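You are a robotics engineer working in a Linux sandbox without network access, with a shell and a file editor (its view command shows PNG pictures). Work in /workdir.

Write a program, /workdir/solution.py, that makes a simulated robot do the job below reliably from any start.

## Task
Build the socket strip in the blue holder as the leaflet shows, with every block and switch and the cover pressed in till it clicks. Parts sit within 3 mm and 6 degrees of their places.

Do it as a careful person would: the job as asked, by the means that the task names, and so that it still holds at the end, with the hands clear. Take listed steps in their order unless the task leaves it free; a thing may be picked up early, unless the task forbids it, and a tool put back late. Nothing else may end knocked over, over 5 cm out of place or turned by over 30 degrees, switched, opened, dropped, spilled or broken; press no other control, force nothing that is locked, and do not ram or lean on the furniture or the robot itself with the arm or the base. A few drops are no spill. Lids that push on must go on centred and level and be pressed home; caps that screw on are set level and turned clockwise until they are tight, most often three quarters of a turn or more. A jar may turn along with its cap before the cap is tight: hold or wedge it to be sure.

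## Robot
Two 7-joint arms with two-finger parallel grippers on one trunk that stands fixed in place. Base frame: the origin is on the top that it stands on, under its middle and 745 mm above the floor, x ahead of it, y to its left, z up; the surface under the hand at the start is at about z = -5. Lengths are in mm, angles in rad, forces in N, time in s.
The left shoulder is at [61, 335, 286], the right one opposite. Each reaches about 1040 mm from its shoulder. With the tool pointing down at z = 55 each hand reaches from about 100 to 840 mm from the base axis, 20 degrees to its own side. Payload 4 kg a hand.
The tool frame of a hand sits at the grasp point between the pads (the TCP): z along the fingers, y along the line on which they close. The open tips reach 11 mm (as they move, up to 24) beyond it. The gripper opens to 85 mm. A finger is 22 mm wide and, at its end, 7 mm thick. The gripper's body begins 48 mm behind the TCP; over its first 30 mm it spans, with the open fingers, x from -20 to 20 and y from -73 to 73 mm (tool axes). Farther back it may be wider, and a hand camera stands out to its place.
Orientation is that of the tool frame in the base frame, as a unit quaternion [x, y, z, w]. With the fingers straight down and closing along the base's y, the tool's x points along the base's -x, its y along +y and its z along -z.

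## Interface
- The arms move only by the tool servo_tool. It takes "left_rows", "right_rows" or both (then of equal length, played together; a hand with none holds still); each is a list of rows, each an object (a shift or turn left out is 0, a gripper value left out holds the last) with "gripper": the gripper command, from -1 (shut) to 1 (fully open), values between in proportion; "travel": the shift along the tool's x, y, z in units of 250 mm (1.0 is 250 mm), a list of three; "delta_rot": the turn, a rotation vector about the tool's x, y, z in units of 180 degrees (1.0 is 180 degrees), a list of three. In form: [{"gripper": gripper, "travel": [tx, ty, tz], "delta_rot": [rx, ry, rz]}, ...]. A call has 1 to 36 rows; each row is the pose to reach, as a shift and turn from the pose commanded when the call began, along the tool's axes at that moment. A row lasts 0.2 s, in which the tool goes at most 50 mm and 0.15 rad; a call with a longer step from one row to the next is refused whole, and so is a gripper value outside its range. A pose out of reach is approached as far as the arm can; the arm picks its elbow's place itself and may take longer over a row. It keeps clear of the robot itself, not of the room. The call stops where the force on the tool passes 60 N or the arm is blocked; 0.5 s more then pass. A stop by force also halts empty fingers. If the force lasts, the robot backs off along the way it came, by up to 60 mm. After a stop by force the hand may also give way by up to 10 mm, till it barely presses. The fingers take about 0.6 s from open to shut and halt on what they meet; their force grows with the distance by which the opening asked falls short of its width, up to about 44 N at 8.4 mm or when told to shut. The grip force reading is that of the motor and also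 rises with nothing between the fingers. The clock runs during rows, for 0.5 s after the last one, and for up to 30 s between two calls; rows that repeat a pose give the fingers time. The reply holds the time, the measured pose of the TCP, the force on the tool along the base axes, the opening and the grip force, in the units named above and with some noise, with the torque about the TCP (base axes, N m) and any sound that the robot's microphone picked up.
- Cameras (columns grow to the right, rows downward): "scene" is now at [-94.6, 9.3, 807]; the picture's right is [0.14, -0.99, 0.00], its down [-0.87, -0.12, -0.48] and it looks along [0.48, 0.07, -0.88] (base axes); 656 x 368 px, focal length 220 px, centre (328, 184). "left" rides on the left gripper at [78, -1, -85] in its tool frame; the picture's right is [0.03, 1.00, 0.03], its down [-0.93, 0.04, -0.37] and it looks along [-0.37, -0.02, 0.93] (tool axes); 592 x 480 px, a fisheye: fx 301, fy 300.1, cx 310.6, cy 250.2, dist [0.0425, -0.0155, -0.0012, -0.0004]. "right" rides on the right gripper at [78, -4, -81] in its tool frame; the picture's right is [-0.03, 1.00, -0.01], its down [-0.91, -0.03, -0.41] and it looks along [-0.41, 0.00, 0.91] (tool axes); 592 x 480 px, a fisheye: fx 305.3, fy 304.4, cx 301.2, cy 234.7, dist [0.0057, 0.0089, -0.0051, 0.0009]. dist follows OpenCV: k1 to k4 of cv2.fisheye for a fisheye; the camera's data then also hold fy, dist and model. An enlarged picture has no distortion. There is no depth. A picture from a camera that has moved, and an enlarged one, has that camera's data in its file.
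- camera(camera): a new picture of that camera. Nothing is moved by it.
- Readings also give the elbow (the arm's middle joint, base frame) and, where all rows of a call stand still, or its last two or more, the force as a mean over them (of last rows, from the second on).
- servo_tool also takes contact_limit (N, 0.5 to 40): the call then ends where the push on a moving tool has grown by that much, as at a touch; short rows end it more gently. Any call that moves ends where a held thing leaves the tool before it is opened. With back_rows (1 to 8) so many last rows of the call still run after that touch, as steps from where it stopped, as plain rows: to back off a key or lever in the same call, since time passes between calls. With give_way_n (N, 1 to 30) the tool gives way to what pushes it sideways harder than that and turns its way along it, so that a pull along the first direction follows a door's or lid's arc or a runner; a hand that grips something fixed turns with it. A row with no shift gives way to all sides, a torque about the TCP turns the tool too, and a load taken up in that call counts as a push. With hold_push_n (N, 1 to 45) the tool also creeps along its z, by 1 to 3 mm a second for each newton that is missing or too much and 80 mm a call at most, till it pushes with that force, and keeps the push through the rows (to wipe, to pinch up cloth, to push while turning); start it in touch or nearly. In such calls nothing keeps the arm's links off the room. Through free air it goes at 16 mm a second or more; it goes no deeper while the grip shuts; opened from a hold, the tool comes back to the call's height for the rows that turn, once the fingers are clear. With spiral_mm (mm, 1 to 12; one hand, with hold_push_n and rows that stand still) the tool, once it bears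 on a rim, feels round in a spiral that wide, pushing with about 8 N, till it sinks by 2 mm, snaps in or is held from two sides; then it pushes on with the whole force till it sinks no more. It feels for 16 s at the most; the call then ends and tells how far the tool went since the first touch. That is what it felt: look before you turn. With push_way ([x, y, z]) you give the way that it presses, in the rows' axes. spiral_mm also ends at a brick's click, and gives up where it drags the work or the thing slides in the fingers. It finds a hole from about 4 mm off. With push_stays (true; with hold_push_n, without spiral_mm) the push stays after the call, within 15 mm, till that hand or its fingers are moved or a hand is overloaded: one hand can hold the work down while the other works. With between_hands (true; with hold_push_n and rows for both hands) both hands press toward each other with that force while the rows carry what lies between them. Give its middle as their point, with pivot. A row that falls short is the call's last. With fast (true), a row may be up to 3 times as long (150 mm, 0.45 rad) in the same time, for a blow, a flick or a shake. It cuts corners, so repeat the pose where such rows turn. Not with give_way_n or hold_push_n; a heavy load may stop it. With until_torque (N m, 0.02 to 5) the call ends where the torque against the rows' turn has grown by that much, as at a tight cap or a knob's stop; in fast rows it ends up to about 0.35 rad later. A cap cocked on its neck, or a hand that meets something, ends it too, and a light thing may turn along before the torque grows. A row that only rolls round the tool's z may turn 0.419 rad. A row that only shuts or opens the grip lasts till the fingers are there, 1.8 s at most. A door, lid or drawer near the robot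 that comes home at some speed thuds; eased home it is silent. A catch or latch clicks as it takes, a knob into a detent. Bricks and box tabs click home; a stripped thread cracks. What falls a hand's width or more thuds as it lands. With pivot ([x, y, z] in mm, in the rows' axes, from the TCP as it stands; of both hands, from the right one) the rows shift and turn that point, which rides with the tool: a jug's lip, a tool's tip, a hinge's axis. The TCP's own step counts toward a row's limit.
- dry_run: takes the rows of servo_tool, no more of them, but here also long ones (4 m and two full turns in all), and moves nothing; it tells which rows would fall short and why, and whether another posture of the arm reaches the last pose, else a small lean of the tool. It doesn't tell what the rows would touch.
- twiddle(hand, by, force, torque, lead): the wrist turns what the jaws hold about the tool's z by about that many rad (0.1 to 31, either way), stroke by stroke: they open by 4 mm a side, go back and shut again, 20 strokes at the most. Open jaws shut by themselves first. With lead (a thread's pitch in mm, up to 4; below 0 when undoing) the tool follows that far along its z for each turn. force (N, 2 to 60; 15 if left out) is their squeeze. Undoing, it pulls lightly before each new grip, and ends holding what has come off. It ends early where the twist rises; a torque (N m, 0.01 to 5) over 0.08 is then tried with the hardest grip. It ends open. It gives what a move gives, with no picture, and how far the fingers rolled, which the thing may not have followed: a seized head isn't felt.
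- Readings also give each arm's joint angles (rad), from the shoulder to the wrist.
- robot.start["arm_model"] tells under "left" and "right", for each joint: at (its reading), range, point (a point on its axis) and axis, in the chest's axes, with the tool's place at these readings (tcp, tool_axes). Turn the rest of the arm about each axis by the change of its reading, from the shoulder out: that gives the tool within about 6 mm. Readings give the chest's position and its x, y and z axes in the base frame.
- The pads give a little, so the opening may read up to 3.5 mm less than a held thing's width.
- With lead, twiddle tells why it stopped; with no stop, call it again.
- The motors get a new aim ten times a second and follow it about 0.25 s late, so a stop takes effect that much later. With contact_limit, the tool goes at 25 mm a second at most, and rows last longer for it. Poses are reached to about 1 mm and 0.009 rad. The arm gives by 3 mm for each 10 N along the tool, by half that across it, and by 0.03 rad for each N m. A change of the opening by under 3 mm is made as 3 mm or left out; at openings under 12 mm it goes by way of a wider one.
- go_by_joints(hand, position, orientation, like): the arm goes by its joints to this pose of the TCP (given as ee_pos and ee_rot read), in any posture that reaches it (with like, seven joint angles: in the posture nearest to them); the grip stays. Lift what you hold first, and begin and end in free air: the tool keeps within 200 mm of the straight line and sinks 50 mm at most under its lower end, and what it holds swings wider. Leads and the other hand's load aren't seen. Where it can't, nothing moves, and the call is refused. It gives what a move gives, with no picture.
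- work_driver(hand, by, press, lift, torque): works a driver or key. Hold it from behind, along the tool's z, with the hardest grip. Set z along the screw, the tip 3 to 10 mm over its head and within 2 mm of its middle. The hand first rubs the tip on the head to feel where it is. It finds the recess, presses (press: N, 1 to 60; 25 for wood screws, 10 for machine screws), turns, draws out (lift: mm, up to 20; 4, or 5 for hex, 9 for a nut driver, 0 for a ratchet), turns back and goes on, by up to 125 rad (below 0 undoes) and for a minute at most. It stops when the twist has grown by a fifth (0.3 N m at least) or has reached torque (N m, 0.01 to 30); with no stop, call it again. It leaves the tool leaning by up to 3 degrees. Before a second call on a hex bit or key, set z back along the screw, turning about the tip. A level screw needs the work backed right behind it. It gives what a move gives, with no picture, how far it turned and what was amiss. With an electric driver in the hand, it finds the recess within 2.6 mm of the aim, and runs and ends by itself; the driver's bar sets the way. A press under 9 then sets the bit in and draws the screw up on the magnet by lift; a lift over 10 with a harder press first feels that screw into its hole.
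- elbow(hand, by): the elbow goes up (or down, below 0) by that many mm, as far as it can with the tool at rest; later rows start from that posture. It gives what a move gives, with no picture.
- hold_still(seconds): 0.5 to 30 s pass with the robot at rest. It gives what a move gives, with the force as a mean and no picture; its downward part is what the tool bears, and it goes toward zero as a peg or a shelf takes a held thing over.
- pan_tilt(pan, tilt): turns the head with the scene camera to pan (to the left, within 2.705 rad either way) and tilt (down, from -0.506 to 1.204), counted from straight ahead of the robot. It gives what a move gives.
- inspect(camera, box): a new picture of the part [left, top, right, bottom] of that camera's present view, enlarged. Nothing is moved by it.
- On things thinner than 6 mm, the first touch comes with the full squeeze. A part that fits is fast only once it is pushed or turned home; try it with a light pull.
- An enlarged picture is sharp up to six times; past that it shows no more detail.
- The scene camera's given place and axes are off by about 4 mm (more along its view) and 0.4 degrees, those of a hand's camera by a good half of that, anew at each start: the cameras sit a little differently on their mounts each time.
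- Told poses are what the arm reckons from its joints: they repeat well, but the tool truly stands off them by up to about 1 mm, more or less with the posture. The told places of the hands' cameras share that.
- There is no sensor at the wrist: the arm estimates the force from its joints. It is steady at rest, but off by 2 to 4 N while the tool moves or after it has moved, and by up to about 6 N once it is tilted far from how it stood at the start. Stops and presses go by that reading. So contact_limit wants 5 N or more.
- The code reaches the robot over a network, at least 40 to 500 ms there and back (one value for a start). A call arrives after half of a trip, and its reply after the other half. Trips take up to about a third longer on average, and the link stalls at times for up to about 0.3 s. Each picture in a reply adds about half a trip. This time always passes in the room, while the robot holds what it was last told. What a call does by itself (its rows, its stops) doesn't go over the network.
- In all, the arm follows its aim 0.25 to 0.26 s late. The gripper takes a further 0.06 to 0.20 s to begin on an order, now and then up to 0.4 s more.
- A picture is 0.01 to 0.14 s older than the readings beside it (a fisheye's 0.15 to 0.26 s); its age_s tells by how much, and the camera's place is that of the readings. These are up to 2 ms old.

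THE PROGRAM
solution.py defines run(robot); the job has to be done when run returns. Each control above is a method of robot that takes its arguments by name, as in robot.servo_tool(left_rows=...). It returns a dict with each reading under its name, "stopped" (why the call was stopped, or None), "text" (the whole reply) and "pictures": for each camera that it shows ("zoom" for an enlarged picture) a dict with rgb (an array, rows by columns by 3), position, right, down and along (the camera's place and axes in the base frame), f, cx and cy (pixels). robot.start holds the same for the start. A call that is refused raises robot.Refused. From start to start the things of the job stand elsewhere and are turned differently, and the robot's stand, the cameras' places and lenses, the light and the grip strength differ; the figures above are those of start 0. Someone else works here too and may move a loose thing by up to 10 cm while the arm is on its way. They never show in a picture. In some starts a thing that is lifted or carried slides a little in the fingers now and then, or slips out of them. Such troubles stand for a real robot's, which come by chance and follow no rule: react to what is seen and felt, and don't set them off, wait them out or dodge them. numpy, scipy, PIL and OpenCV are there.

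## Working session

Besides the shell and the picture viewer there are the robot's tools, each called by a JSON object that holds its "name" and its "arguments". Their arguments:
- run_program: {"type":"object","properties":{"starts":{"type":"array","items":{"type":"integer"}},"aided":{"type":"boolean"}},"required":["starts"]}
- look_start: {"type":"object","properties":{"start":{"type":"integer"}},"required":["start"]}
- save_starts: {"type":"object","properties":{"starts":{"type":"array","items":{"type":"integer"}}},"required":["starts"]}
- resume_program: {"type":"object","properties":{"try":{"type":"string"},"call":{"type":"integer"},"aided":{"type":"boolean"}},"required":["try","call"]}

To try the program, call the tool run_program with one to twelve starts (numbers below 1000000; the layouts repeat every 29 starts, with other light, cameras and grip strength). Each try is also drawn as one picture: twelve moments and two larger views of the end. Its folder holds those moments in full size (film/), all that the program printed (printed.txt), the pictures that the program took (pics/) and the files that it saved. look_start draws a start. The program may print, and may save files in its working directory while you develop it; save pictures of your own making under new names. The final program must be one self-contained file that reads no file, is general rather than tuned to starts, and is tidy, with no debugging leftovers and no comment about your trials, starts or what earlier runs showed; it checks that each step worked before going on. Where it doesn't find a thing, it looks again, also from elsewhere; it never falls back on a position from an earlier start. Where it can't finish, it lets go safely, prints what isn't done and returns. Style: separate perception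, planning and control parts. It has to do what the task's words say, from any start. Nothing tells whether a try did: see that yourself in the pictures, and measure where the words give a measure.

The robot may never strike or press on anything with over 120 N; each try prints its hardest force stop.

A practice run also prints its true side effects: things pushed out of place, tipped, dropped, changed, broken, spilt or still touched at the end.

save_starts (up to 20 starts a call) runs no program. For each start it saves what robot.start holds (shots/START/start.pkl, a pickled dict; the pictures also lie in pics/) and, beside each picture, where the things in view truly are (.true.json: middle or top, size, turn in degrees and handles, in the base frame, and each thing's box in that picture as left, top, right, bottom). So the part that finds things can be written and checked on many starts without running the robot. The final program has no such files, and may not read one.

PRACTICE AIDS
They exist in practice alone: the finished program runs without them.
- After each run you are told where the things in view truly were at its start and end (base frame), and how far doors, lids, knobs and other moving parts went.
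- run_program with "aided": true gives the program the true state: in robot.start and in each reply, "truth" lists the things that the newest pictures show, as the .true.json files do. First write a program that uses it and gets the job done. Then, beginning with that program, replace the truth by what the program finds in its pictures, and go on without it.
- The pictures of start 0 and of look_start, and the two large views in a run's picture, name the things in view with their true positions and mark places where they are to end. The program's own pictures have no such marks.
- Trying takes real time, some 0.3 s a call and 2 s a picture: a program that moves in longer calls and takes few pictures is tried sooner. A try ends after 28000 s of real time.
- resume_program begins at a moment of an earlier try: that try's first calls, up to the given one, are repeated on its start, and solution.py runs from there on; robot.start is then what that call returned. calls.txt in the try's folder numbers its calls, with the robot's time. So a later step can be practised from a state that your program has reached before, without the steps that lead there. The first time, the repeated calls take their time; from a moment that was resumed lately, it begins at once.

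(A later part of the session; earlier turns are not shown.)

View /tmp/m.png

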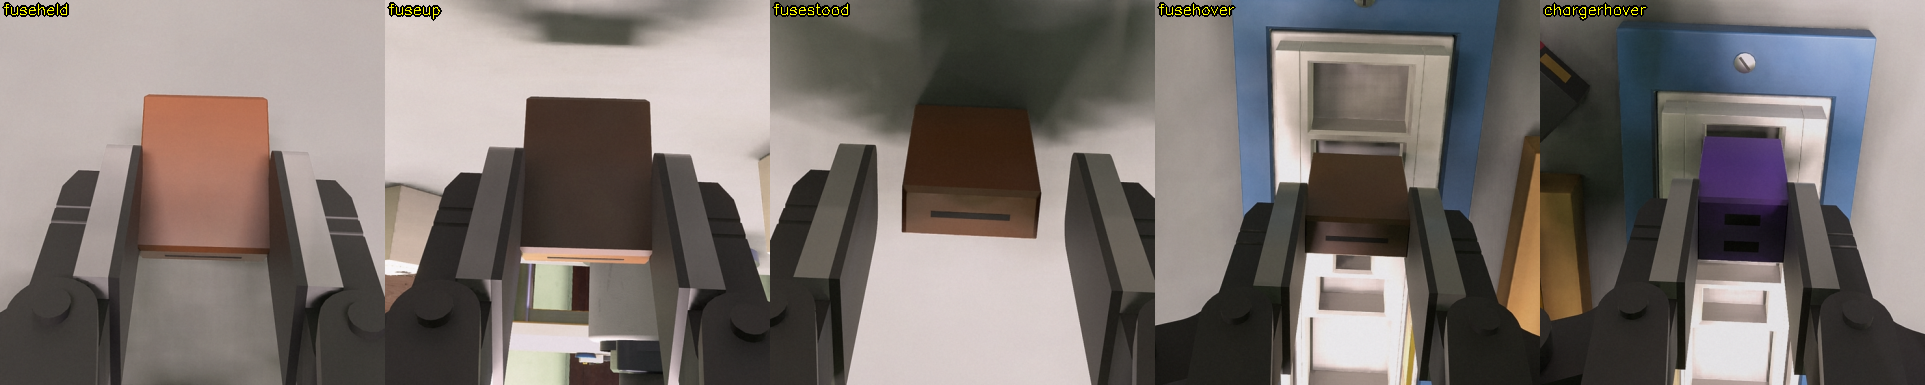

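```bash
cd /workdir; ls; ls src dev runs shots; cat src/00_head.py src/10_geometry.py src/30_vision.py
```

```text
dev
pics
runs
shots
solution.py
src
start0
tab.py
dev:
common.py
exp_base.py
lib0.py
meas.py
meas_base.py
meas_fing.py
mont.py

runs:
002_start1
003_start0
004_start0
005_start0
006_start0
007_start0
008_start0
009_start0
010_start0

shots:
0
1
10
11
2
3
4
5
6
7
8
9

src:
00_head.py
10_geometry.py
30_vision.py
"""Builds the socket strip in the blue holder as its leaflet shows."""

from itertools import permutations, product

import cv2
import numpy as np
from scipy.spatial.transform import Rotation

# ======================================================================
# Geometry
# ======================================================================

EX, EY, EZ = np.eye(3)


def unit(v):
    v = np.asarray(v, float)
    return v / (np.linalg.norm(v, axis=-1, keepdims=True) + 1e-12)


def turn(rotvec):
    return cv2.Rodrigues(np.asarray(rotvec, float))[0]


def rotvec_of(matrix):
    return Rotation.from_matrix(matrix).as_rotvec()


def heading(v):
    return np.arctan2(v[1], v[0])


class Pose:
    """A rigid frame: origin p, axes in the columns of R."""

    def __init__(self, p=(0, 0, 0), R=np.eye(3)):
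        self.p, self.R = np.array(p, float), np.array(R, float)

    def __matmul__(self, other):
        return Pose(self.p + self.R @ other.p, self.R @ other.R)

    def __call__(self, points):
        return np.asarray(points, float) @ self.R.T + self.p

    def local(self, points):
        return (np.asarray(points, float) - self.p) @ self.R

    def inverse(self):
        return Pose(-self.R.T @ self.p, self.R.T)

    def moved(self, shift):
        return Pose(self.p + shift, self.R)

    def raised(self, height):
        return self.moved(EZ * height)

    def turned(self, rotvec, about=None):
        about = self.p if about is None else about
        R = turn(rotvec)
        return Pose(about + R @ (self.p - about), R @ self.R)

    def nudged(self, x):
        """Shifted by x[:3] and turned by x[3:6], both in its own axes."""
        return self @ Pose(x[:3], turn(x[3:6]))

    def towards(self, other, share):
        step = self.inverse() @ other
        return self @ Pose(step.p * share, turn(rotvec_of(step.R) * share))

    def gap(self, other):
        """Distance and angle to another pose."""
        return np.linalg.norm(other.p - self.p), np.linalg.norm(rotvec_of(self.R.T @ other.R))


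class Box:
    """A solid box round the origin of a pose."""

    def __init__(self, pose, half):
        self.pose, self.half = pose, np.array(half, float)

    @classmethod
    def between(cls, frame, low, high):
        low, high = np.array(low, float), np.array(high, float)
        return cls(frame @ Pose((low + high) / 2), np.abs(high - low) / 2)

    def grown(self, margin):
        return Box(self.pose, self.half + margin)

    def placed(self, frame):
        return Box(frame @ self.pose, self.half)

    def corners(self):
        return self.pose(np.array(list(product((-1, 1), repeat=3))) * self.half)

    def surface(self, step):
        axes = [np.linspace(-h, h, int(np.ceil(2 * h / step)) + 1) for h in self.half]
        grid = np.stack(np.meshgrid(*axes), -1).reshape(-1, 3)
        return self.pose(grid[(np.abs(grid) > self.half - 1e-6).any(1)])

    def distance(self, points):
        d = np.abs(self.pose.local(points)) - self.half
        return np.linalg.norm(np.maximum(d, 0), axis=-1) + np.minimum(d.max(-1), 0)

    def hides(self, eye, points):
        start = self.pose.local(eye)
        way = self.pose.local(points) - start + 1e-9
        a, b = (-self.half - start) / way, (self.half - start) / way
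        enter, leave = np.minimum(a, b).max(-1), np.maximum(a, b).min(-1)
        return (enter < leave) & (enter < 1) & (leave > 0)


# ======================================================================
# Perception: pictures and edge fitting
# ======================================================================

class View:
    """A picture with the pose of its camera (x right, y down, z along) and the boxes that block it."""

    def __init__(self, picture, camera=None, blockers=()):
        self.camera = camera or self.told_pose(picture)
        self.blockers = list(blockers)
        self.f = np.array([picture["f"], picture.get("fy", picture["f"])], float)
        self.centre = np.array([picture["cx"], picture["cy"]], float) - 0.5
        self.dist = picture.get("dist") if picture.get("model") == "fisheye" else None
        self.rgb = np.asarray(picture["rgb"], np.float32)
        self.size = np.array(self.rgb.shape[1::-1])

    @staticmethod
    def told_pose(picture):
        u, _, vt = np.linalg.svd(np.array([picture[k] for k in ("right", "down", "along")]).T)
        return Pose(picture["position"], u @ vt)

    def project(self, points):
        local = self.camera.local(points)
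        if self.dist is None:
            return local[..., :2] / np.maximum(local[..., 2:], 1.0) * self.f + self.centre
        radius = np.linalg.norm(local[..., :2], axis=-1, keepdims=True) + 1e-9
        angle = np.arctan2(radius, local[..., 2:])
        bent = angle * (1 + sum(k * np.minimum(angle, 1.3) ** (2 * i + 2) for i, k in enumerate(self.dist)))
        return local[..., :2] / radius * bent * self.f + self.centre

    def on_level(self, pixels, z):
        """Where the rays of these (undistorted) pixels meet the height z."""
        flat = (np.asarray(pixels, float) - self.centre) / self.f
        rays = np.concatenate([flat, np.ones_like(flat[..., :1])], -1) @ self.camera.R.T
        return self.camera.p + rays * (z - self.camera.p[2]) / np.minimum(rays[..., 2:], -1e-3)

    def density(self, point):
        """Pixels to a millimetre at this point."""
        return self.f[0] / max(self.camera.local(point)[2], 1.0)

    def shows(self, points, border=2):
        pixels = self.project(points)
        seen = ((pixels >= border) & (pixels <= self.size - 1 - border)).all(-1)
        for box in self.blockers:
            seen &= ~box.hides(self.camera.p, points)
        return seen

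    def colours(self, points):
        return sample(self.rgb, self.project(points))


def sample(image, pixels):
    grid = np.asarray(pixels, np.float32).reshape(len(pixels), -1, 2)
    values = cv2.remap(image, grid, None, cv2.INTER_LINEAR, borderMode=cv2.BORDER_REPLICATE)
    return values.reshape(np.shape(pixels)[:-1] + image.shape[2:])


class Edges:
    """Points along the edges of a model. Each has its edge's direction, the normals of the two faces
    that meet there and, where that is known, the direction in which the brighter side lies."""

    def __init__(self, rows=np.zeros((0, 5, 3))):
        self.rows = rows
        self.points, self.tangents, self.face_a, self.face_b, self.bright = rows.transpose(1, 0, 2)

    @classmethod
    def line(cls, a, b, step, faces=(EZ, EZ), bright=(0, 0, 0)):
        a, b = np.array(a, float), np.array(b, float)
        count = max(1, int(round(np.linalg.norm(b - a) / step)))
        rows = np.tile(np.array([a, unit(b - a), *faces, bright], float), (count, 1, 1))
        rows[:, 0] += (np.arange(count)[:, None] + 0.5) / count * (b - a)
        return cls(rows)

    @classmethod
    def rectangle(cls, centre, half, step, bright=0):
        """A level rectangle; bright is 1 where the outside is the brighter side, -1 for the inside."""
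        sides = []
        for out, along in ((EX, EY), (-EX, EY), (EY, EX), (-EY, EX)):
            middle = np.array(centre, float) + out * abs(out[:2] @ half)
            arm = along * abs(along[:2] @ half)
            sides.append(cls.line(middle - arm, middle + arm, step, bright=out * bright))
        return cls.join(sides)

    @classmethod
    def join(cls, many):
        return cls(np.concatenate([edges.rows for edges in many]))

    def __getitem__(self, which):
        return Edges(self.rows[which])

    def __len__(self):
        return len(self.rows)

    def facing(self, eye):
        """Cosines between the two faces' normals and the line of sight."""
        sight = unit(eye - self.points)
        return (sight * self.face_a).sum(1), (sight * self.face_b).sum(1)

    def seen_in(self, view, pose):
        front = np.maximum(*self.facing(pose.local(view.camera.p))) > 0
        return self[front & view.shows(pose(self.points))]

    def pictured(self, view, pose):
        """Pixels and unit normals in the picture; the normals point to the brighter side."""
        pixels = view.project(pose(self.points))
        along = unit(view.project(pose(self.points + 0.5 * self.tangents)) - pixels)
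        normals = along[:, ::-1] * [1, -1]
        side = ((view.project(pose(self.points + 0.5 * self.bright)) - pixels) * normals).sum(1)
        return pixels, normals * np.where(side < 0, -1, 1)[:, None]


def match_edges(view, edges, pose, reach):
    """For each model point the sharp edge that crosses its normal within reach (mm):
    its pixel, the normal and a weight from 0 (none found) to 1."""
    pixels, normals = edges.pictured(view, pose)
    span = max(2.0, reach * view.density(pose(edges.points.mean(0))))
    steps = np.arange(-int(span) - 5, int(span) + 6)
    line = pixels[:, None] + steps[None, :, None] * normals[:, None]
    sideways = (normals[:, ::-1] * [1, -1])[:, None]
    profile = sum(sample(view.rgb, line + k * sideways) for k in (-2, -1, 0, 1, 2)) / 5
    profile = np.log(profile + 40)
    slope = profile[:, 2:] - profile[:, :-2]
    sharp = slope[:, 3:-3] - (slope[:, :-6] + slope[:, 6:]) / 2
    slope = slope[:, 3:-3]
    strength = np.maximum((sharp * unit(slope)).sum(-1), 0)
    strength = np.minimum(strength, np.linalg.norm(slope, axis=-1))
    strength[edges.bright.any(1)[:, None] & (slope.sum(-1) < 0)] = 0
    before, here, after = strength[:, :-2], strength[:, 1:-1], strength[:, 2:]
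    steps = steps[5:-5]
    clear = here ** 2 / (here ** 2 + 0.06 ** 2) * ((here >= before) & (here > after))
    rows = np.arange(len(pixels))
    best = (clear * here ** 0.25 * np.exp(-0.7 * (steps / span) ** 2)).argmax(1)
    a, b, c = before[rows, best], here[rows, best], after[rows, best]
    offset = steps[best] + np.clip((a - c) / (2 * (a - 2 * b + c) - 1e-9), -0.5, 0.5)
    return pixels + offset[:, None] * normals, normals, clear[rows, best]


def fit_edges(views, model, place, spread, reaches):
    """Robust fit of a model to the edges in several views.

    model(i, x) gives the visible edges for view i with their pose, place(i, x, points) puts model
    points into the world. The parameters x have zero mean and this spread. Returns x and the share
    of the model's points that lie on an edge."""
    spread = np.maximum(np.array(spread, float), 1e-6)
    x, share = np.zeros(len(spread)), 0.0
    for reach in reaches:
        matches = []
        for i, view in enumerate(views):
            edges, pose = model(i, x)
            if len(edges):
                moved = Edges(edges.rows.copy())
                moved.points[:] = pose.local(place(i, x, edges.points))
                density = view.density(pose(edges.points.mean(0)))
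                matches.append((i, edges.points, max(0.7, 0.25 * reach * density),
                                *match_edges(view, moved, pose, reach)))
        if not matches:
            return x, 0.0

        def misses(at):
            return np.concatenate([((views[i].project(place(i, at, points)) - found) * normals).sum(1) / slack
                                   for i, points, slack, found, normals, _ in matches])

        clear = np.concatenate([match[-1] for match in matches])
        miss = misses(x)
        slopes = np.stack([(misses(x + 0.01 * step) - miss) / 0.01 for step in np.diag(spread)], 1)
        change = np.zeros(len(x))
        for loosen in (4, 2, 1, 1, 1):
            weight = clear / (1 + ((miss + slopes @ change) / loosen) ** 2) ** 2
            weighted = slopes.T * weight
            change = -np.linalg.solve(weighted @ slopes + np.eye(len(x)), weighted @ miss + x / spread)
        x = x + change * spread
        share = float(np.mean(clear * (np.abs(misses(x)) < 1.5)))
    return x, share


def fit_pose(views, shape, pose, spread, reaches):
    """Refines the pose of a shape; the spread is along and about the shape's own axes."""
    def model(i, x):
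        return shape.edges_in(views[i], pose.nudged(x)), pose.nudged(x)

    x, share = fit_edges(views, model, lambda i, x, points: pose.nudged(x)(points), spread, reaches)
    return pose.nudged(x), share
```

```bash
cd /workdir; cat dev/common.py dev/exp_base.py dev/mont.py tab.py; cat solution.py; nproc; free -g
```

```text
import glob,pickle,json,sys,os,time
_src=''.join(open(f).read() for f in sorted(glob.glob('/workdir/src/*.py')))
open('/tmp/whole.py','w').write(_src)
exec(compile(_src,'/tmp/whole.py','exec'))
np.set_printoptions(precision=2,suppress=True,linewidth=170)
def L(f): 
    p=pickle.load(open(f,'rb'))['pictures']; return p.get('zoom') or list(p.values())[0]
def draw(img,view,pts,col=(0,255,0),r=1):
    for u,v in view.project(pts): 
        if abs(u)<5000 and abs(v)<5000: cv2.circle(img,(int(round(u*8)),int(round(v*8))),int(r*8),col,-1,cv2.LINE_AA,3)
    return img
def img(view): return np.ascontiguousarray(view.rgb.clip(0,255).astype(np.uint8))
def mont(ims,n,out='/tmp/m.png',sc=1,names=None):
    H=max(i.shape[0] for i in ims); W=max(i.shape[1] for i in ims); t=[]
    for k,i in enumerate(ims):
        a=np.zeros((H,W,3),np.uint8); a[:i.shape[0],:i.shape[1]]=i if i.ndim==3 else i[...,None]
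        a=cv2.resize(a,None,fx=sc,fy=sc,interpolation=cv2.INTER_AREA if sc<1 else cv2.INTER_CUBIC)
        if names: cv2.putText(a,str(names[k]),(3,14),0,0.45,(0,0,0),3);cv2.putText(a,str(names[k]),(3,14),0,0.45,(255,255,0),1)
        t.append(a)
    while len(t)%n: t.append(t[0]*0)
    cv2.imwrite(out,np.vstack([np.hstack(t[i:i+n]) for i in range(0,len(t),n)])[...,::-1])
import pickle
DOWN=np.diag([-1.,1,-1])
def tip(w): return -32.8+np.sqrt(57.15**2-(w/2-5)**2)
def posture(h,T):
    sg=1 if h=='left' else -1
    w=T.p-309.5*T.R[:,2]-[60,330*sg,285.8]; d=np.linalg.norm(w); a,b=420.8,314.3
    az=np.arctan2(w[1],w[0]); q4=np.arccos(np.clip((d*d-a*a-b*b)/(2*a*b),-1,1))
    q2=np.arccos(w[2]/d)-np.arctan2(b*np.sin(q4),a+b*np.cos(q4))
    M=(Rotation.from_euler('ZY',[az,q2+q4]).as_matrix()).T@T.R@np.diag([-1,-1,1])
    q5,q6,q7=Rotation.from_matrix(M).as_euler('ZYZ')
    return [-sg*az,q2,0,q4,sg*q5,q6,sg*q7]
class A:
    def __init__(s,robot,h):
        s.r=robot; s.h=h; s.last=robot.start; s.aim=s.tool()
        s.pic=robot.camera(camera=h)['pictures'][h]; s.mount=s.aim.inverse()@View.told_pose(s.pic)
    def tool(s): return Pose(s.last[s.h+'_ee_pos'],Rotation.from_quat(s.last[s.h+'_ee_rot']).as_matrix())
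    def show(s,tag):
        l=s.last; h=s.h
        ex={k:v for k,v in l.items() if not k.startswith(('left_','right_','chest','head','left joints','right joints')) and k not in('text','truth','pictures','time') and v is not None}
        print(tag,l['time'],'aim',s.aim.p.round(1),'off',(s.tool().p-s.aim.p).round(1),np.degrees(rotvec_of(s.tool().R@s.aim.R.T)).round(1),'F',l[h+'_wrist_force'],'w',l[h+'_width'],l[h+'_gripper_force'],ex or '')
    def go(s,T):
        s.last=s.r.go_by_joints(hand=s.h,position=T.p.tolist(),orientation=Rotation.from_matrix(T.R).as_quat().tolist(),like=[float(x) for x in posture(s.h,T)]); s.aim=T; s.show('go')
    def move(s,T,step=20,tag='move',still=0,**kw):
        d,a=s.aim.gap(T); n=int(max(d/step,a/0.1))+1; t=Pose([0,0,20])
        rows=[]
        for i in range(n):
            x=s.aim.inverse()@(s.aim@t).towards(T@t,(i+1)/n)@t.inverse()
            rows.append(dict(travel=(x.p/250).tolist(),delta_rot=(rotvec_of(x.R)/np.pi).tolist()))
        s.last=s.r.servo_tool(**{s.h+'_rows':rows+rows[-1:]*still},**kw); s.aim=T; s.show(tag)
    def grip(s,w):
        s.last=s.r.servo_tool(**{s.h+'_rows':[dict(gripper=w/42.5-1)]}); s.show(f'grip {w}')
    def zoom(s,P,half,name):
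        u,v=View(s.pic,s.tool()@s.mount).project(np.array(P,float))
        rep=s.r.inspect(camera=s.h,box=[int(max(0,u-half)),int(max(0,v-half)),int(min(592,u+half)),int(min(480,v+half))])
        rep['last']={k:v for k,v in s.last.items() if k!='pictures'}; rep['mount']=(s.mount.p,s.mount.R); pickle.dump(rep,open(name+'.pkl','wb')); cv2.imwrite(name+'.png',rep['pictures']['zoom']['rgb'][...,::-1]); return rep
def at(P,yaw,lean=0,w=0,back=0):
    """tool with the point `back` behind its tips at P; camera toward yaw; lean>0 leans toward the camera"""
    R=turn(EZ*np.radians(yaw))@turn(EY*np.radians(lean))@np.diag([1.,-1,-1])
    return Pose(np.array(P,float)-R[:,2]*(tip(w)-back),R)
def truth(rep,name):
    print('   TRUTH',[(t['centre'],t['yaw'],t['tilt'],t['foot_top_z']) for t in rep.get('truth',[]) if name in t['name']])
S=.938; BASE=Pose([271.36,382.82,11.81],turn(EZ*np.radians(-92.37))); BY=-92.37; Z0=-5.2
sz=[(22,30),(12,28),(18,18),(12,12)]+[(15,24),(38,32)]*4+[(20,24)]
PX=np.cumsum([a+4.6 for a,b in sz])-np.array([a/2+4.6 for a,b in sz])-175.6
import sys,cv2,numpy as np
out=sys.argv[1]; n=int(sys.argv[2]); sc=float(sys.argv[3]); fs=sys.argv[4:]
ims=[cv2.imread(f) for f in fs]
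H=max(i.shape[0] for i in ims); W=max(i.shape[1] for i in ims)
t=[]
for f,i in zip(fs,ims):
    a=np.zeros((H,W,3),np.uint8); a[:i.shape[0],:i.shape[1]]=i
    a=cv2.resize(a,None,fx=sc,fy=sc,interpolation=cv2.INTER_AREA if sc<1 else cv2.INTER_CUBIC)
    cv2.putText(a,f.split('/')[-1][:-4],(3,14),0,0.5,(0,0,0),3);cv2.putText(a,f.split('/')[-1][:-4],(3,14),0,0.5,(0,255,255),1); t.append(a)
while len(t)%n: t.append(t[0]*0)
cv2.imwrite(out,np.vstack([np.hstack(t[i:i+n]) for i in range(0,len(t),n)]))
import json,glob,sys,pickle
for s in map(int,sys.argv[1:]):
    th={}
    for f in glob.glob(f'shots/{s}/pics/*.true.json'):
        for t in json.load(open(f))['things']:
            th[(t['name'],tuple(t['centre']))]=t
    d=pickle.load(open(f'shots/{s}/start.pkl','rb'))
    print('START',s,d['left_ee_pos'],d['right_ee_pos'],d['head pan, tilt'],d['pictures']['scene']['f'],d['pictures']['scene']['rgb'].shape,d['pictures']['left']['f'],d['pictures']['left']['rgb'].shape)
    for k in sorted(th):
        t=th[k]; print('  ',{a:b for a,b in t.items() if a!='box'}.values())
"""Builds the socket strip in the blue holder as its leaflet shows."""

from itertools import permutations, product

import cv2
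import numpy as np
from scipy.spatial.transform import Rotation

# ======================================================================
# Geometry
# ======================================================================

EX, EY, EZ = np.eye(3)


def unit(v):
    v = np.asarray(v, float)
    return v / (np.linalg.norm(v, axis=-1, keepdims=True) + 1e-12)


def turn(rotvec):
    return cv2.Rodrigues(np.asarray(rotvec, float))[0]


def rotvec_of(matrix):
    return Rotation.from_matrix(matrix).as_rotvec()


def heading(v):
    return np.arctan2(v[1], v[0])


class Pose:
    """A rigid frame: origin p, axes in the columns of R."""

    def __init__(self, p=(0, 0, 0), R=np.eye(3)):
        self.p, self.R = np.array(p, float), np.array(R, float)

    def __matmul__(self, other):
        return Pose(self.p + self.R @ other.p, self.R @ other.R)

    def __call__(self, points):
        return np.asarray(points, float) @ self.R.T + self.p

    def local(self, points):
        return (np.asarray(points, float) - self.p) @ self.R

    def inverse(self):
        return Pose(-self.R.T @ self.p, self.R.T)

    def moved(self, shift):
        return Pose(self.p + shift, self.R)

    def raised(self, height):
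        return self.moved(EZ * height)

    def turned(self, rotvec, about=None):
        about = self.p if about is None else about
        R = turn(rotvec)
        return Pose(about + R @ (self.p - about), R @ self.R)

    def nudged(self, x):
        """Shifted by x[:3] and turned by x[3:6], both in its own axes."""
        return self @ Pose(x[:3], turn(x[3:6]))

    def towards(self, other, share):
        step = self.inverse() @ other
        return self @ Pose(step.p * share, turn(rotvec_of(step.R) * share))

    def gap(self, other):
        """Distance and angle to another pose."""
        return np.linalg.norm(other.p - self.p), np.linalg.norm(rotvec_of(self.R.T @ other.R))


class Box:
    """A solid box round the origin of a pose."""

    def __init__(self, pose, half):
        self.pose, self.half = pose, np.array(half, float)

    @classmethod
    def between(cls, frame, low, high):
        low, high = np.array(low, float), np.array(high, float)
        return cls(frame @ Pose((low + high) / 2), np.abs(high - low) / 2)

    def grown(self, margin):
        return Box(self.pose, self.half + margin)

    def placed(self, frame):
        return Box(frame @ self.pose, self.half)

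    def corners(self):
        return self.pose(np.array(list(product((-1, 1), repeat=3))) * self.half)

    def surface(self, step):
        axes = [np.linspace(-h, h, int(np.ceil(2 * h / step)) + 1) for h in self.half]
        grid = np.stack(np.meshgrid(*axes), -1).reshape(-1, 3)
        return self.pose(grid[(np.abs(grid) > self.half - 1e-6).any(1)])

    def distance(self, points):
        d = np.abs(self.pose.local(points)) - self.half
        return np.linalg.norm(np.maximum(d, 0), axis=-1) + np.minimum(d.max(-1), 0)

    def hides(self, eye, points):
        start = self.pose.local(eye)
        way = self.pose.local(points) - start + 1e-9
        a, b = (-self.half - start) / way, (self.half - start) / way
        enter, leave = np.minimum(a, b).max(-1), np.maximum(a, b).min(-1)
        return (enter < leave) & (enter < 1) & (leave > 0)


# ======================================================================
# Perception: pictures and edge fitting
# ======================================================================

class View:
    """A picture with the pose of its camera (x right, y down, z along) and the boxes that block it."""

    def __init__(self, picture, camera=None, blockers=()):
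        self.camera = camera or self.told_pose(picture)
        self.blockers = list(blockers)
        self.f = np.array([picture["f"], picture.get("fy", picture["f"])], float)
        self.centre = np.array([picture["cx"], picture["cy"]], float) - 0.5
        self.dist = picture.get("dist") if picture.get("model") == "fisheye" else None
        self.rgb = np.asarray(picture["rgb"], np.float32)
        self.size = np.array(self.rgb.shape[1::-1])

    @staticmethod
    def told_pose(picture):
        u, _, vt = np.linalg.svd(np.array([picture[k] for k in ("right", "down", "along")]).T)
        return Pose(picture["position"], u @ vt)

    def project(self, points):
        local = self.camera.local(points)
        if self.dist is None:
            return local[..., :2] / np.maximum(local[..., 2:], 1.0) * self.f + self.centre
        radius = np.linalg.norm(local[..., :2], axis=-1, keepdims=True) + 1e-9
        angle = np.arctan2(radius, local[..., 2:])
        bent = angle * (1 + sum(k * np.minimum(angle, 1.3) ** (2 * i + 2) for i, k in enumerate(self.dist)))
        return local[..., :2] / radius * bent * self.f + self.centre

    def on_level(self, pixels, z):
        """Where the rays of these (undistorted) pixels meet the height z."""
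        flat = (np.asarray(pixels, float) - self.centre) / self.f
        rays = np.concatenate([flat, np.ones_like(flat[..., :1])], -1) @ self.camera.R.T
        return self.camera.p + rays * (z - self.camera.p[2]) / np.minimum(rays[..., 2:], -1e-3)

    def density(self, point):
        """Pixels to a millimetre at this point."""
        return self.f[0] / max(self.camera.local(point)[2], 1.0)

    def shows(self, points, border=2):
        pixels = self.project(points)
        seen = ((pixels >= border) & (pixels <= self.size - 1 - border)).all(-1)
        for box in self.blockers:
            seen &= ~box.hides(self.camera.p, points)
        return seen

    def colours(self, points):
        return sample(self.rgb, self.project(points))


def sample(image, pixels):
    grid = np.asarray(pixels, np.float32).reshape(len(pixels), -1, 2)
    values = cv2.remap(image, grid, None, cv2.INTER_LINEAR, borderMode=cv2.BORDER_REPLICATE)
    return values.reshape(np.shape(pixels)[:-1] + image.shape[2:])


class Edges:
    """Points along the edges of a model. Each has its edge's direction, the normals of the two faces
    that meet there and, where that is known, the direction in which the brighter side lies."""

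    def __init__(self, rows=np.zeros((0, 5, 3))):
        self.rows = rows
        self.points, self.tangents, self.face_a, self.face_b, self.bright = rows.transpose(1, 0, 2)

    @classmethod
    def line(cls, a, b, step, faces=(EZ, EZ), bright=(0, 0, 0)):
        a, b = np.array(a, float), np.array(b, float)
        count = max(1, int(round(np.linalg.norm(b - a) / step)))
        rows = np.tile(np.array([a, unit(b - a), *faces, bright], float), (count, 1, 1))
        rows[:, 0] += (np.arange(count)[:, None] + 0.5) / count * (b - a)
        return cls(rows)

    @classmethod
    def rectangle(cls, centre, half, step, bright=0):
        """A level rectangle; bright is 1 where the outside is the brighter side, -1 for the inside."""
        sides = []
        for out, along in ((EX, EY), (-EX, EY), (EY, EX), (-EY, EX)):
            middle = np.array(centre, float) + out * abs(out[:2] @ half)
            arm = along * abs(along[:2] @ half)
            sides.append(cls.line(middle - arm, middle + arm, step, bright=out * bright))
        return cls.join(sides)

    @classmethod
    def join(cls, many):
        return cls(np.concatenate([edges.rows for edges in many]))

    def __getitem__(self, which):
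        return Edges(self.rows[which])

    def __len__(self):
        return len(self.rows)

    def facing(self, eye):
        """Cosines between the two faces' normals and the line of sight."""
        sight = unit(eye - self.points)
        return (sight * self.face_a).sum(1), (sight * self.face_b).sum(1)

    def seen_in(self, view, pose):
        front = np.maximum(*self.facing(pose.local(view.camera.p))) > 0
        return self[front & view.shows(pose(self.points))]

    def pictured(self, view, pose):
        """Pixels and unit normals in the picture; the normals point to the brighter side."""
        pixels = view.project(pose(self.points))
        along = unit(view.project(pose(self.points + 0.5 * self.tangents)) - pixels)
        normals = along[:, ::-1] * [1, -1]
        side = ((view.project(pose(self.points + 0.5 * self.bright)) - pixels) * normals).sum(1)
        return pixels, normals * np.where(side < 0, -1, 1)[:, None]


def match_edges(view, edges, pose, reach):
    """For each model point the sharp edge that crosses its normal within reach (mm):
    its pixel, the normal and a weight from 0 (none found) to 1."""
    pixels, normals = edges.pictured(view, pose)
    span = max(2.0, reach * view.density(pose(edges.points.mean(0))))
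    steps = np.arange(-int(span) - 5, int(span) + 6)
    line = pixels[:, None] + steps[None, :, None] * normals[:, None]
    sideways = (normals[:, ::-1] * [1, -1])[:, None]
    profile = sum(sample(view.rgb, line + k * sideways) for k in (-2, -1, 0, 1, 2)) / 5
    profile = np.log(profile + 40)
    slope = profile[:, 2:] - profile[:, :-2]
    sharp = slope[:, 3:-3] - (slope[:, :-6] + slope[:, 6:]) / 2
    slope = slope[:, 3:-3]
    strength = np.maximum((sharp * unit(slope)).sum(-1), 0)
    strength = np.minimum(strength, np.linalg.norm(slope, axis=-1))
    strength[edges.bright.any(1)[:, None] & (slope.sum(-1) < 0)] = 0
    before, here, after = strength[:, :-2], strength[:, 1:-1], strength[:, 2:]
    steps = steps[5:-5]
    clear = here ** 2 / (here ** 2 + 0.06 ** 2) * ((here >= before) & (here > after))
    rows = np.arange(len(pixels))
    best = (clear * here ** 0.25 * np.exp(-0.7 * (steps / span) ** 2)).argmax(1)
    a, b, c = before[rows, best], here[rows, best], after[rows, best]
    offset = steps[best] + np.clip((a - c) / (2 * (a - 2 * b + c) - 1e-9), -0.5, 0.5)
    return pixels + offset[:, None] * normals, normals, clear[rows, best]


def fit_edges(views, model, place, spread, reaches):
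    """Robust fit of a model to the edges in several views.

    model(i, x) gives the visible edges for view i with their pose, place(i, x, points) puts model
    points into the world. The parameters x have zero mean and this spread. Returns x and the share
    of the model's points that lie on an edge."""
    spread = np.maximum(np.array(spread, float), 1e-6)
    x, share = np.zeros(len(spread)), 0.0
    for reach in reaches:
        matches = []
        for i, view in enumerate(views):
            edges, pose = model(i, x)
            if len(edges):
                moved = Edges(edges.rows.copy())
                moved.points[:] = pose.local(place(i, x, edges.points))
                density = view.density(pose(edges.points.mean(0)))
                matches.append((i, edges.points, max(0.7, 0.25 * reach * density),
                                *match_edges(view, moved, pose, reach)))
        if not matches:
            return x, 0.0

        def misses(at):
            return np.concatenate([((views[i].project(place(i, at, points)) - found) * normals).sum(1) / slack
                                   for i, points, slack, found, normals, _ in matches])

        clear = np.concatenate([match[-1] for match in matches])
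        miss = misses(x)
        slopes = np.stack([(misses(x + 0.01 * step) - miss) / 0.01 for step in np.diag(spread)], 1)
        change = np.zeros(len(x))
        for loosen in (4, 2, 1, 1, 1):
            weight = clear / (1 + ((miss + slopes @ change) / loosen) ** 2) ** 2
            weighted = slopes.T * weight
            change = -np.linalg.solve(weighted @ slopes + np.eye(len(x)), weighted @ miss + x / spread)
        x = x + change * spread
        share = float(np.mean(clear * (np.abs(misses(x)) < 1.5)))
    return x, share


def fit_pose(views, shape, pose, spread, reaches):
    """Refines the pose of a shape; the spread is along and about the shape's own axes."""
    def model(i, x):
        return shape.edges_in(views[i], pose.nudged(x)), pose.nudged(x)

    x, share = fit_edges(views, model, lambda i, x, points: pose.nudged(x)(points), spread, reaches)
    return pose.nudged(x), share


import pickle
DOWN=np.diag([-1.,1,-1])
def tip(w): return -32.8+np.sqrt(57.15**2-(w/2-5)**2)
def posture(h,T):
    sg=1 if h=='left' else -1
    w=T.p-309.5*T.R[:,2]-[60,330*sg,285.8]; d=np.linalg.norm(w); a,b=420.8,314.3
    az=np.arctan2(w[1],w[0]); q4=np.arccos(np.clip((d*d-a*a-b*b)/(2*a*b),-1,1))
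    q2=np.arccos(w[2]/d)-np.arctan2(b*np.sin(q4),a+b*np.cos(q4))
    M=(Rotation.from_euler('ZY',[az,q2+q4]).as_matrix()).T@T.R@np.diag([-1,-1,1])
    q5,q6,q7=Rotation.from_matrix(M).as_euler('ZYZ')
    return [-sg*az,q2,0,q4,sg*q5,q6,sg*q7]
class A:
    def __init__(s,robot,h):
        s.r=robot; s.h=h; s.last=robot.start; s.aim=s.tool()
        s.pic=robot.camera(camera=h)['pictures'][h]; s.mount=s.aim.inverse()@View.told_pose(s.pic)
    def tool(s): return Pose(s.last[s.h+'_ee_pos'],Rotation.from_quat(s.last[s.h+'_ee_rot']).as_matrix())
    def show(s,tag):
        l=s.last; h=s.h
        ex={k:v for k,v in l.items() if not k.startswith(('left_','right_','chest','head','left joints','right joints')) and k not in('text','truth','pictures','time') and v is not None and k!='stopped'}; ex={k:str(v)[:90] for k,v in ex.items()}
        print(tag,l['time'],'aim',s.aim.p.round(1),'off',(s.tool().p-s.aim.p).round(1),np.degrees(rotvec_of(s.tool().R@s.aim.R.T)).round(1),'F',l[h+'_wrist_force'],'w',l[h+'_width'],l[h+'_gripper_force'],ex or '')
    def go(s,T):
        s.last=s.r.go_by_joints(hand=s.h,position=T.p.tolist(),orientation=Rotation.from_matrix(T.R).as_quat().tolist(),like=[float(x) for x in posture(s.h,T)]); s.aim=T; s.show('go')
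    def move(s,T,step=20,tag='move',still=0,**kw):
        d,a=s.aim.gap(T); n=int(max(d/step,a/0.1))+1; t=Pose([0,0,20])
        rows=[]
        for i in range(n):
            x=s.aim.inverse()@(s.aim@t).towards(T@t,(i+1)/n)@t.inverse()
            rows.append(dict(travel=(x.p/250).tolist(),delta_rot=(rotvec_of(x.R)/np.pi).tolist()))
        s.last=s.r.servo_tool(**{s.h+'_rows':rows+rows[-1:]*still},**kw); s.aim=T; s.show(tag)
    def grip(s,w):
        s.last=s.r.servo_tool(**{s.h+'_rows':[dict(gripper=w/42.5-1)]}); s.show(f'grip {w}')
    def zoom(s,P,half,name):
        u,v=View(s.pic,s.tool()@s.mount).project(np.array(P,float))
        rep=s.r.inspect(camera=s.h,box=[int(max(0,u-half)),int(max(0,v-half)),int(min(592,u+half)),int(min(480,v+half))])
        rep['last']={k:v for k,v in s.last.items() if k!='pictures'}; rep['mount']=(s.mount.p,s.mount.R); pickle.dump(rep,open(name+'.pkl','wb')); cv2.imwrite(name+'.png',rep['pictures']['zoom']['rgb'][...,::-1]); return rep
def at(P,yaw,lean=0,w=0,back=0):
    """tool with the point `back` behind its tips at P; camera toward yaw; lean>0 leans toward the camera"""
    R=turn(EZ*np.radians(yaw))@turn(EY*np.radians(lean))@np.diag([1.,-1,-1])
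    return Pose(np.array(P,float)-R[:,2]*(tip(w)-back),R)
def truth(rep,name):
    print('   TRUTH',[(t['centre'],t['yaw'],t['tilt'],t['foot_top_z']) for t in rep.get('truth',[]) if name in t['name']])
S=.938; BASE=Pose([271.36,382.82,11.81],turn(EZ*np.radians(-92.37))); BY=-92.37; Z0=-5.2
sz=[(22,30),(12,28),(18,18),(12,12)]+[(15,24),(38,32)]*4+[(20,24)]
PX=np.cumsum([a+4.6 for a,b in sz])-np.array([a/2+4.6 for a,b in sz])-175.6
def stand(a,name,c,yaw,size):
    th,w=np.array(size)*S; H=34*S
    c=np.array([*c,Z0+3])
    a.go(at(c+[0,0,50],yaw,0,w)); a.grip(w+14); a.move(at(c,yaw,0,w),10); a.grip(0); a.move(a.aim.raised(60))
    P=np.array([300,60,Z0+3.]); a.go(at(P+[0,0,60],0,0,w)); a.move(at(P+[0,0,.3],0,0,w),10); a.grip(w+12)
    # camera side = foot end; top end toward -x
    a.move(a.aim.raised(8)); Q=P+[-H/2+12,0,6]; a.move(at(Q,0,-50,w),10); a.grip(0)
    part=Pose([300,60,Z0+th/2],np.array([EZ,EY,-EX]).T); g=part.inverse()@a.aim
    a.move(a.aim.raised(30)); truth(a.zoom(a.aim([0,0,25]),80,name+'held'),name)
    up=Pose([300,60,Z0+H/2],np.eye(3)); a.move((up@g).raised(15)); truth(a.zoom(a.aim([0,0,25]),80,name+'up'),name)
    a.move((up@g).raised(.2),3); a.grip(w+12); a.move(at([300,60,Z0+H-8],0,0,w)); truth(a.zoom(a.aim([0,0,25]),80,name+'stood'),name); a.grip(0); a.move(a.aim.raised(60))
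def insert(a,name,i,deep):
    w=sz[i][1]*S
    T=at(BASE([PX[i]*S,0,34*S-8]),BY+(180 if i<3 else 0),0,w); a.move(T.raised(50)); a.move(T.raised(4)); truth(a.zoom(a.aim([0,0,40]),100,name+'hover'),name)
    for d in deep: a.move(T.raised(-d),1,f'in {d}',still=2)
    a.grip(w+8); a.move(a.aim.raised(40)); truth(a.zoom(a.aim([0,0,40]),100,name+'done'),name)
    return T
def run(robot):
    R=A(robot,'right'); a=A(robot,'left')
    insert(a,'charger',12,[2,6,9,10,11,12,14,16,18,20,22,24,26])
    stand(a,'fuse',[392.7,149.3],88.2-180,(12,28)); T=insert(a,'fuse',1,[4])
    a.grip(0); T=at(BASE([PX[1]*S,0,22*S]),BY+180); a.move(T.raised(14))
    for d in(-4,-2,0,2,4,6,8,10,12,14): a.move(T.raised(-d),1,f'press {d}',still=2)
    a.move(a.aim.raised(40)); truth(a.zoom(a.aim([0,0,40]),100,'fusedone2'),'fuse')

    for x in (330,310,300,290,280,270):
        T=at([x,330,60],0); print(np.round(posture('left',T),2))
        try: a.go(T)
        except robot.Refused as e: print(e)
2
               total        used        free      shared  buff/cache   available
Mem:               3           0           3           0           0           3
Swap:              0           0           0
```

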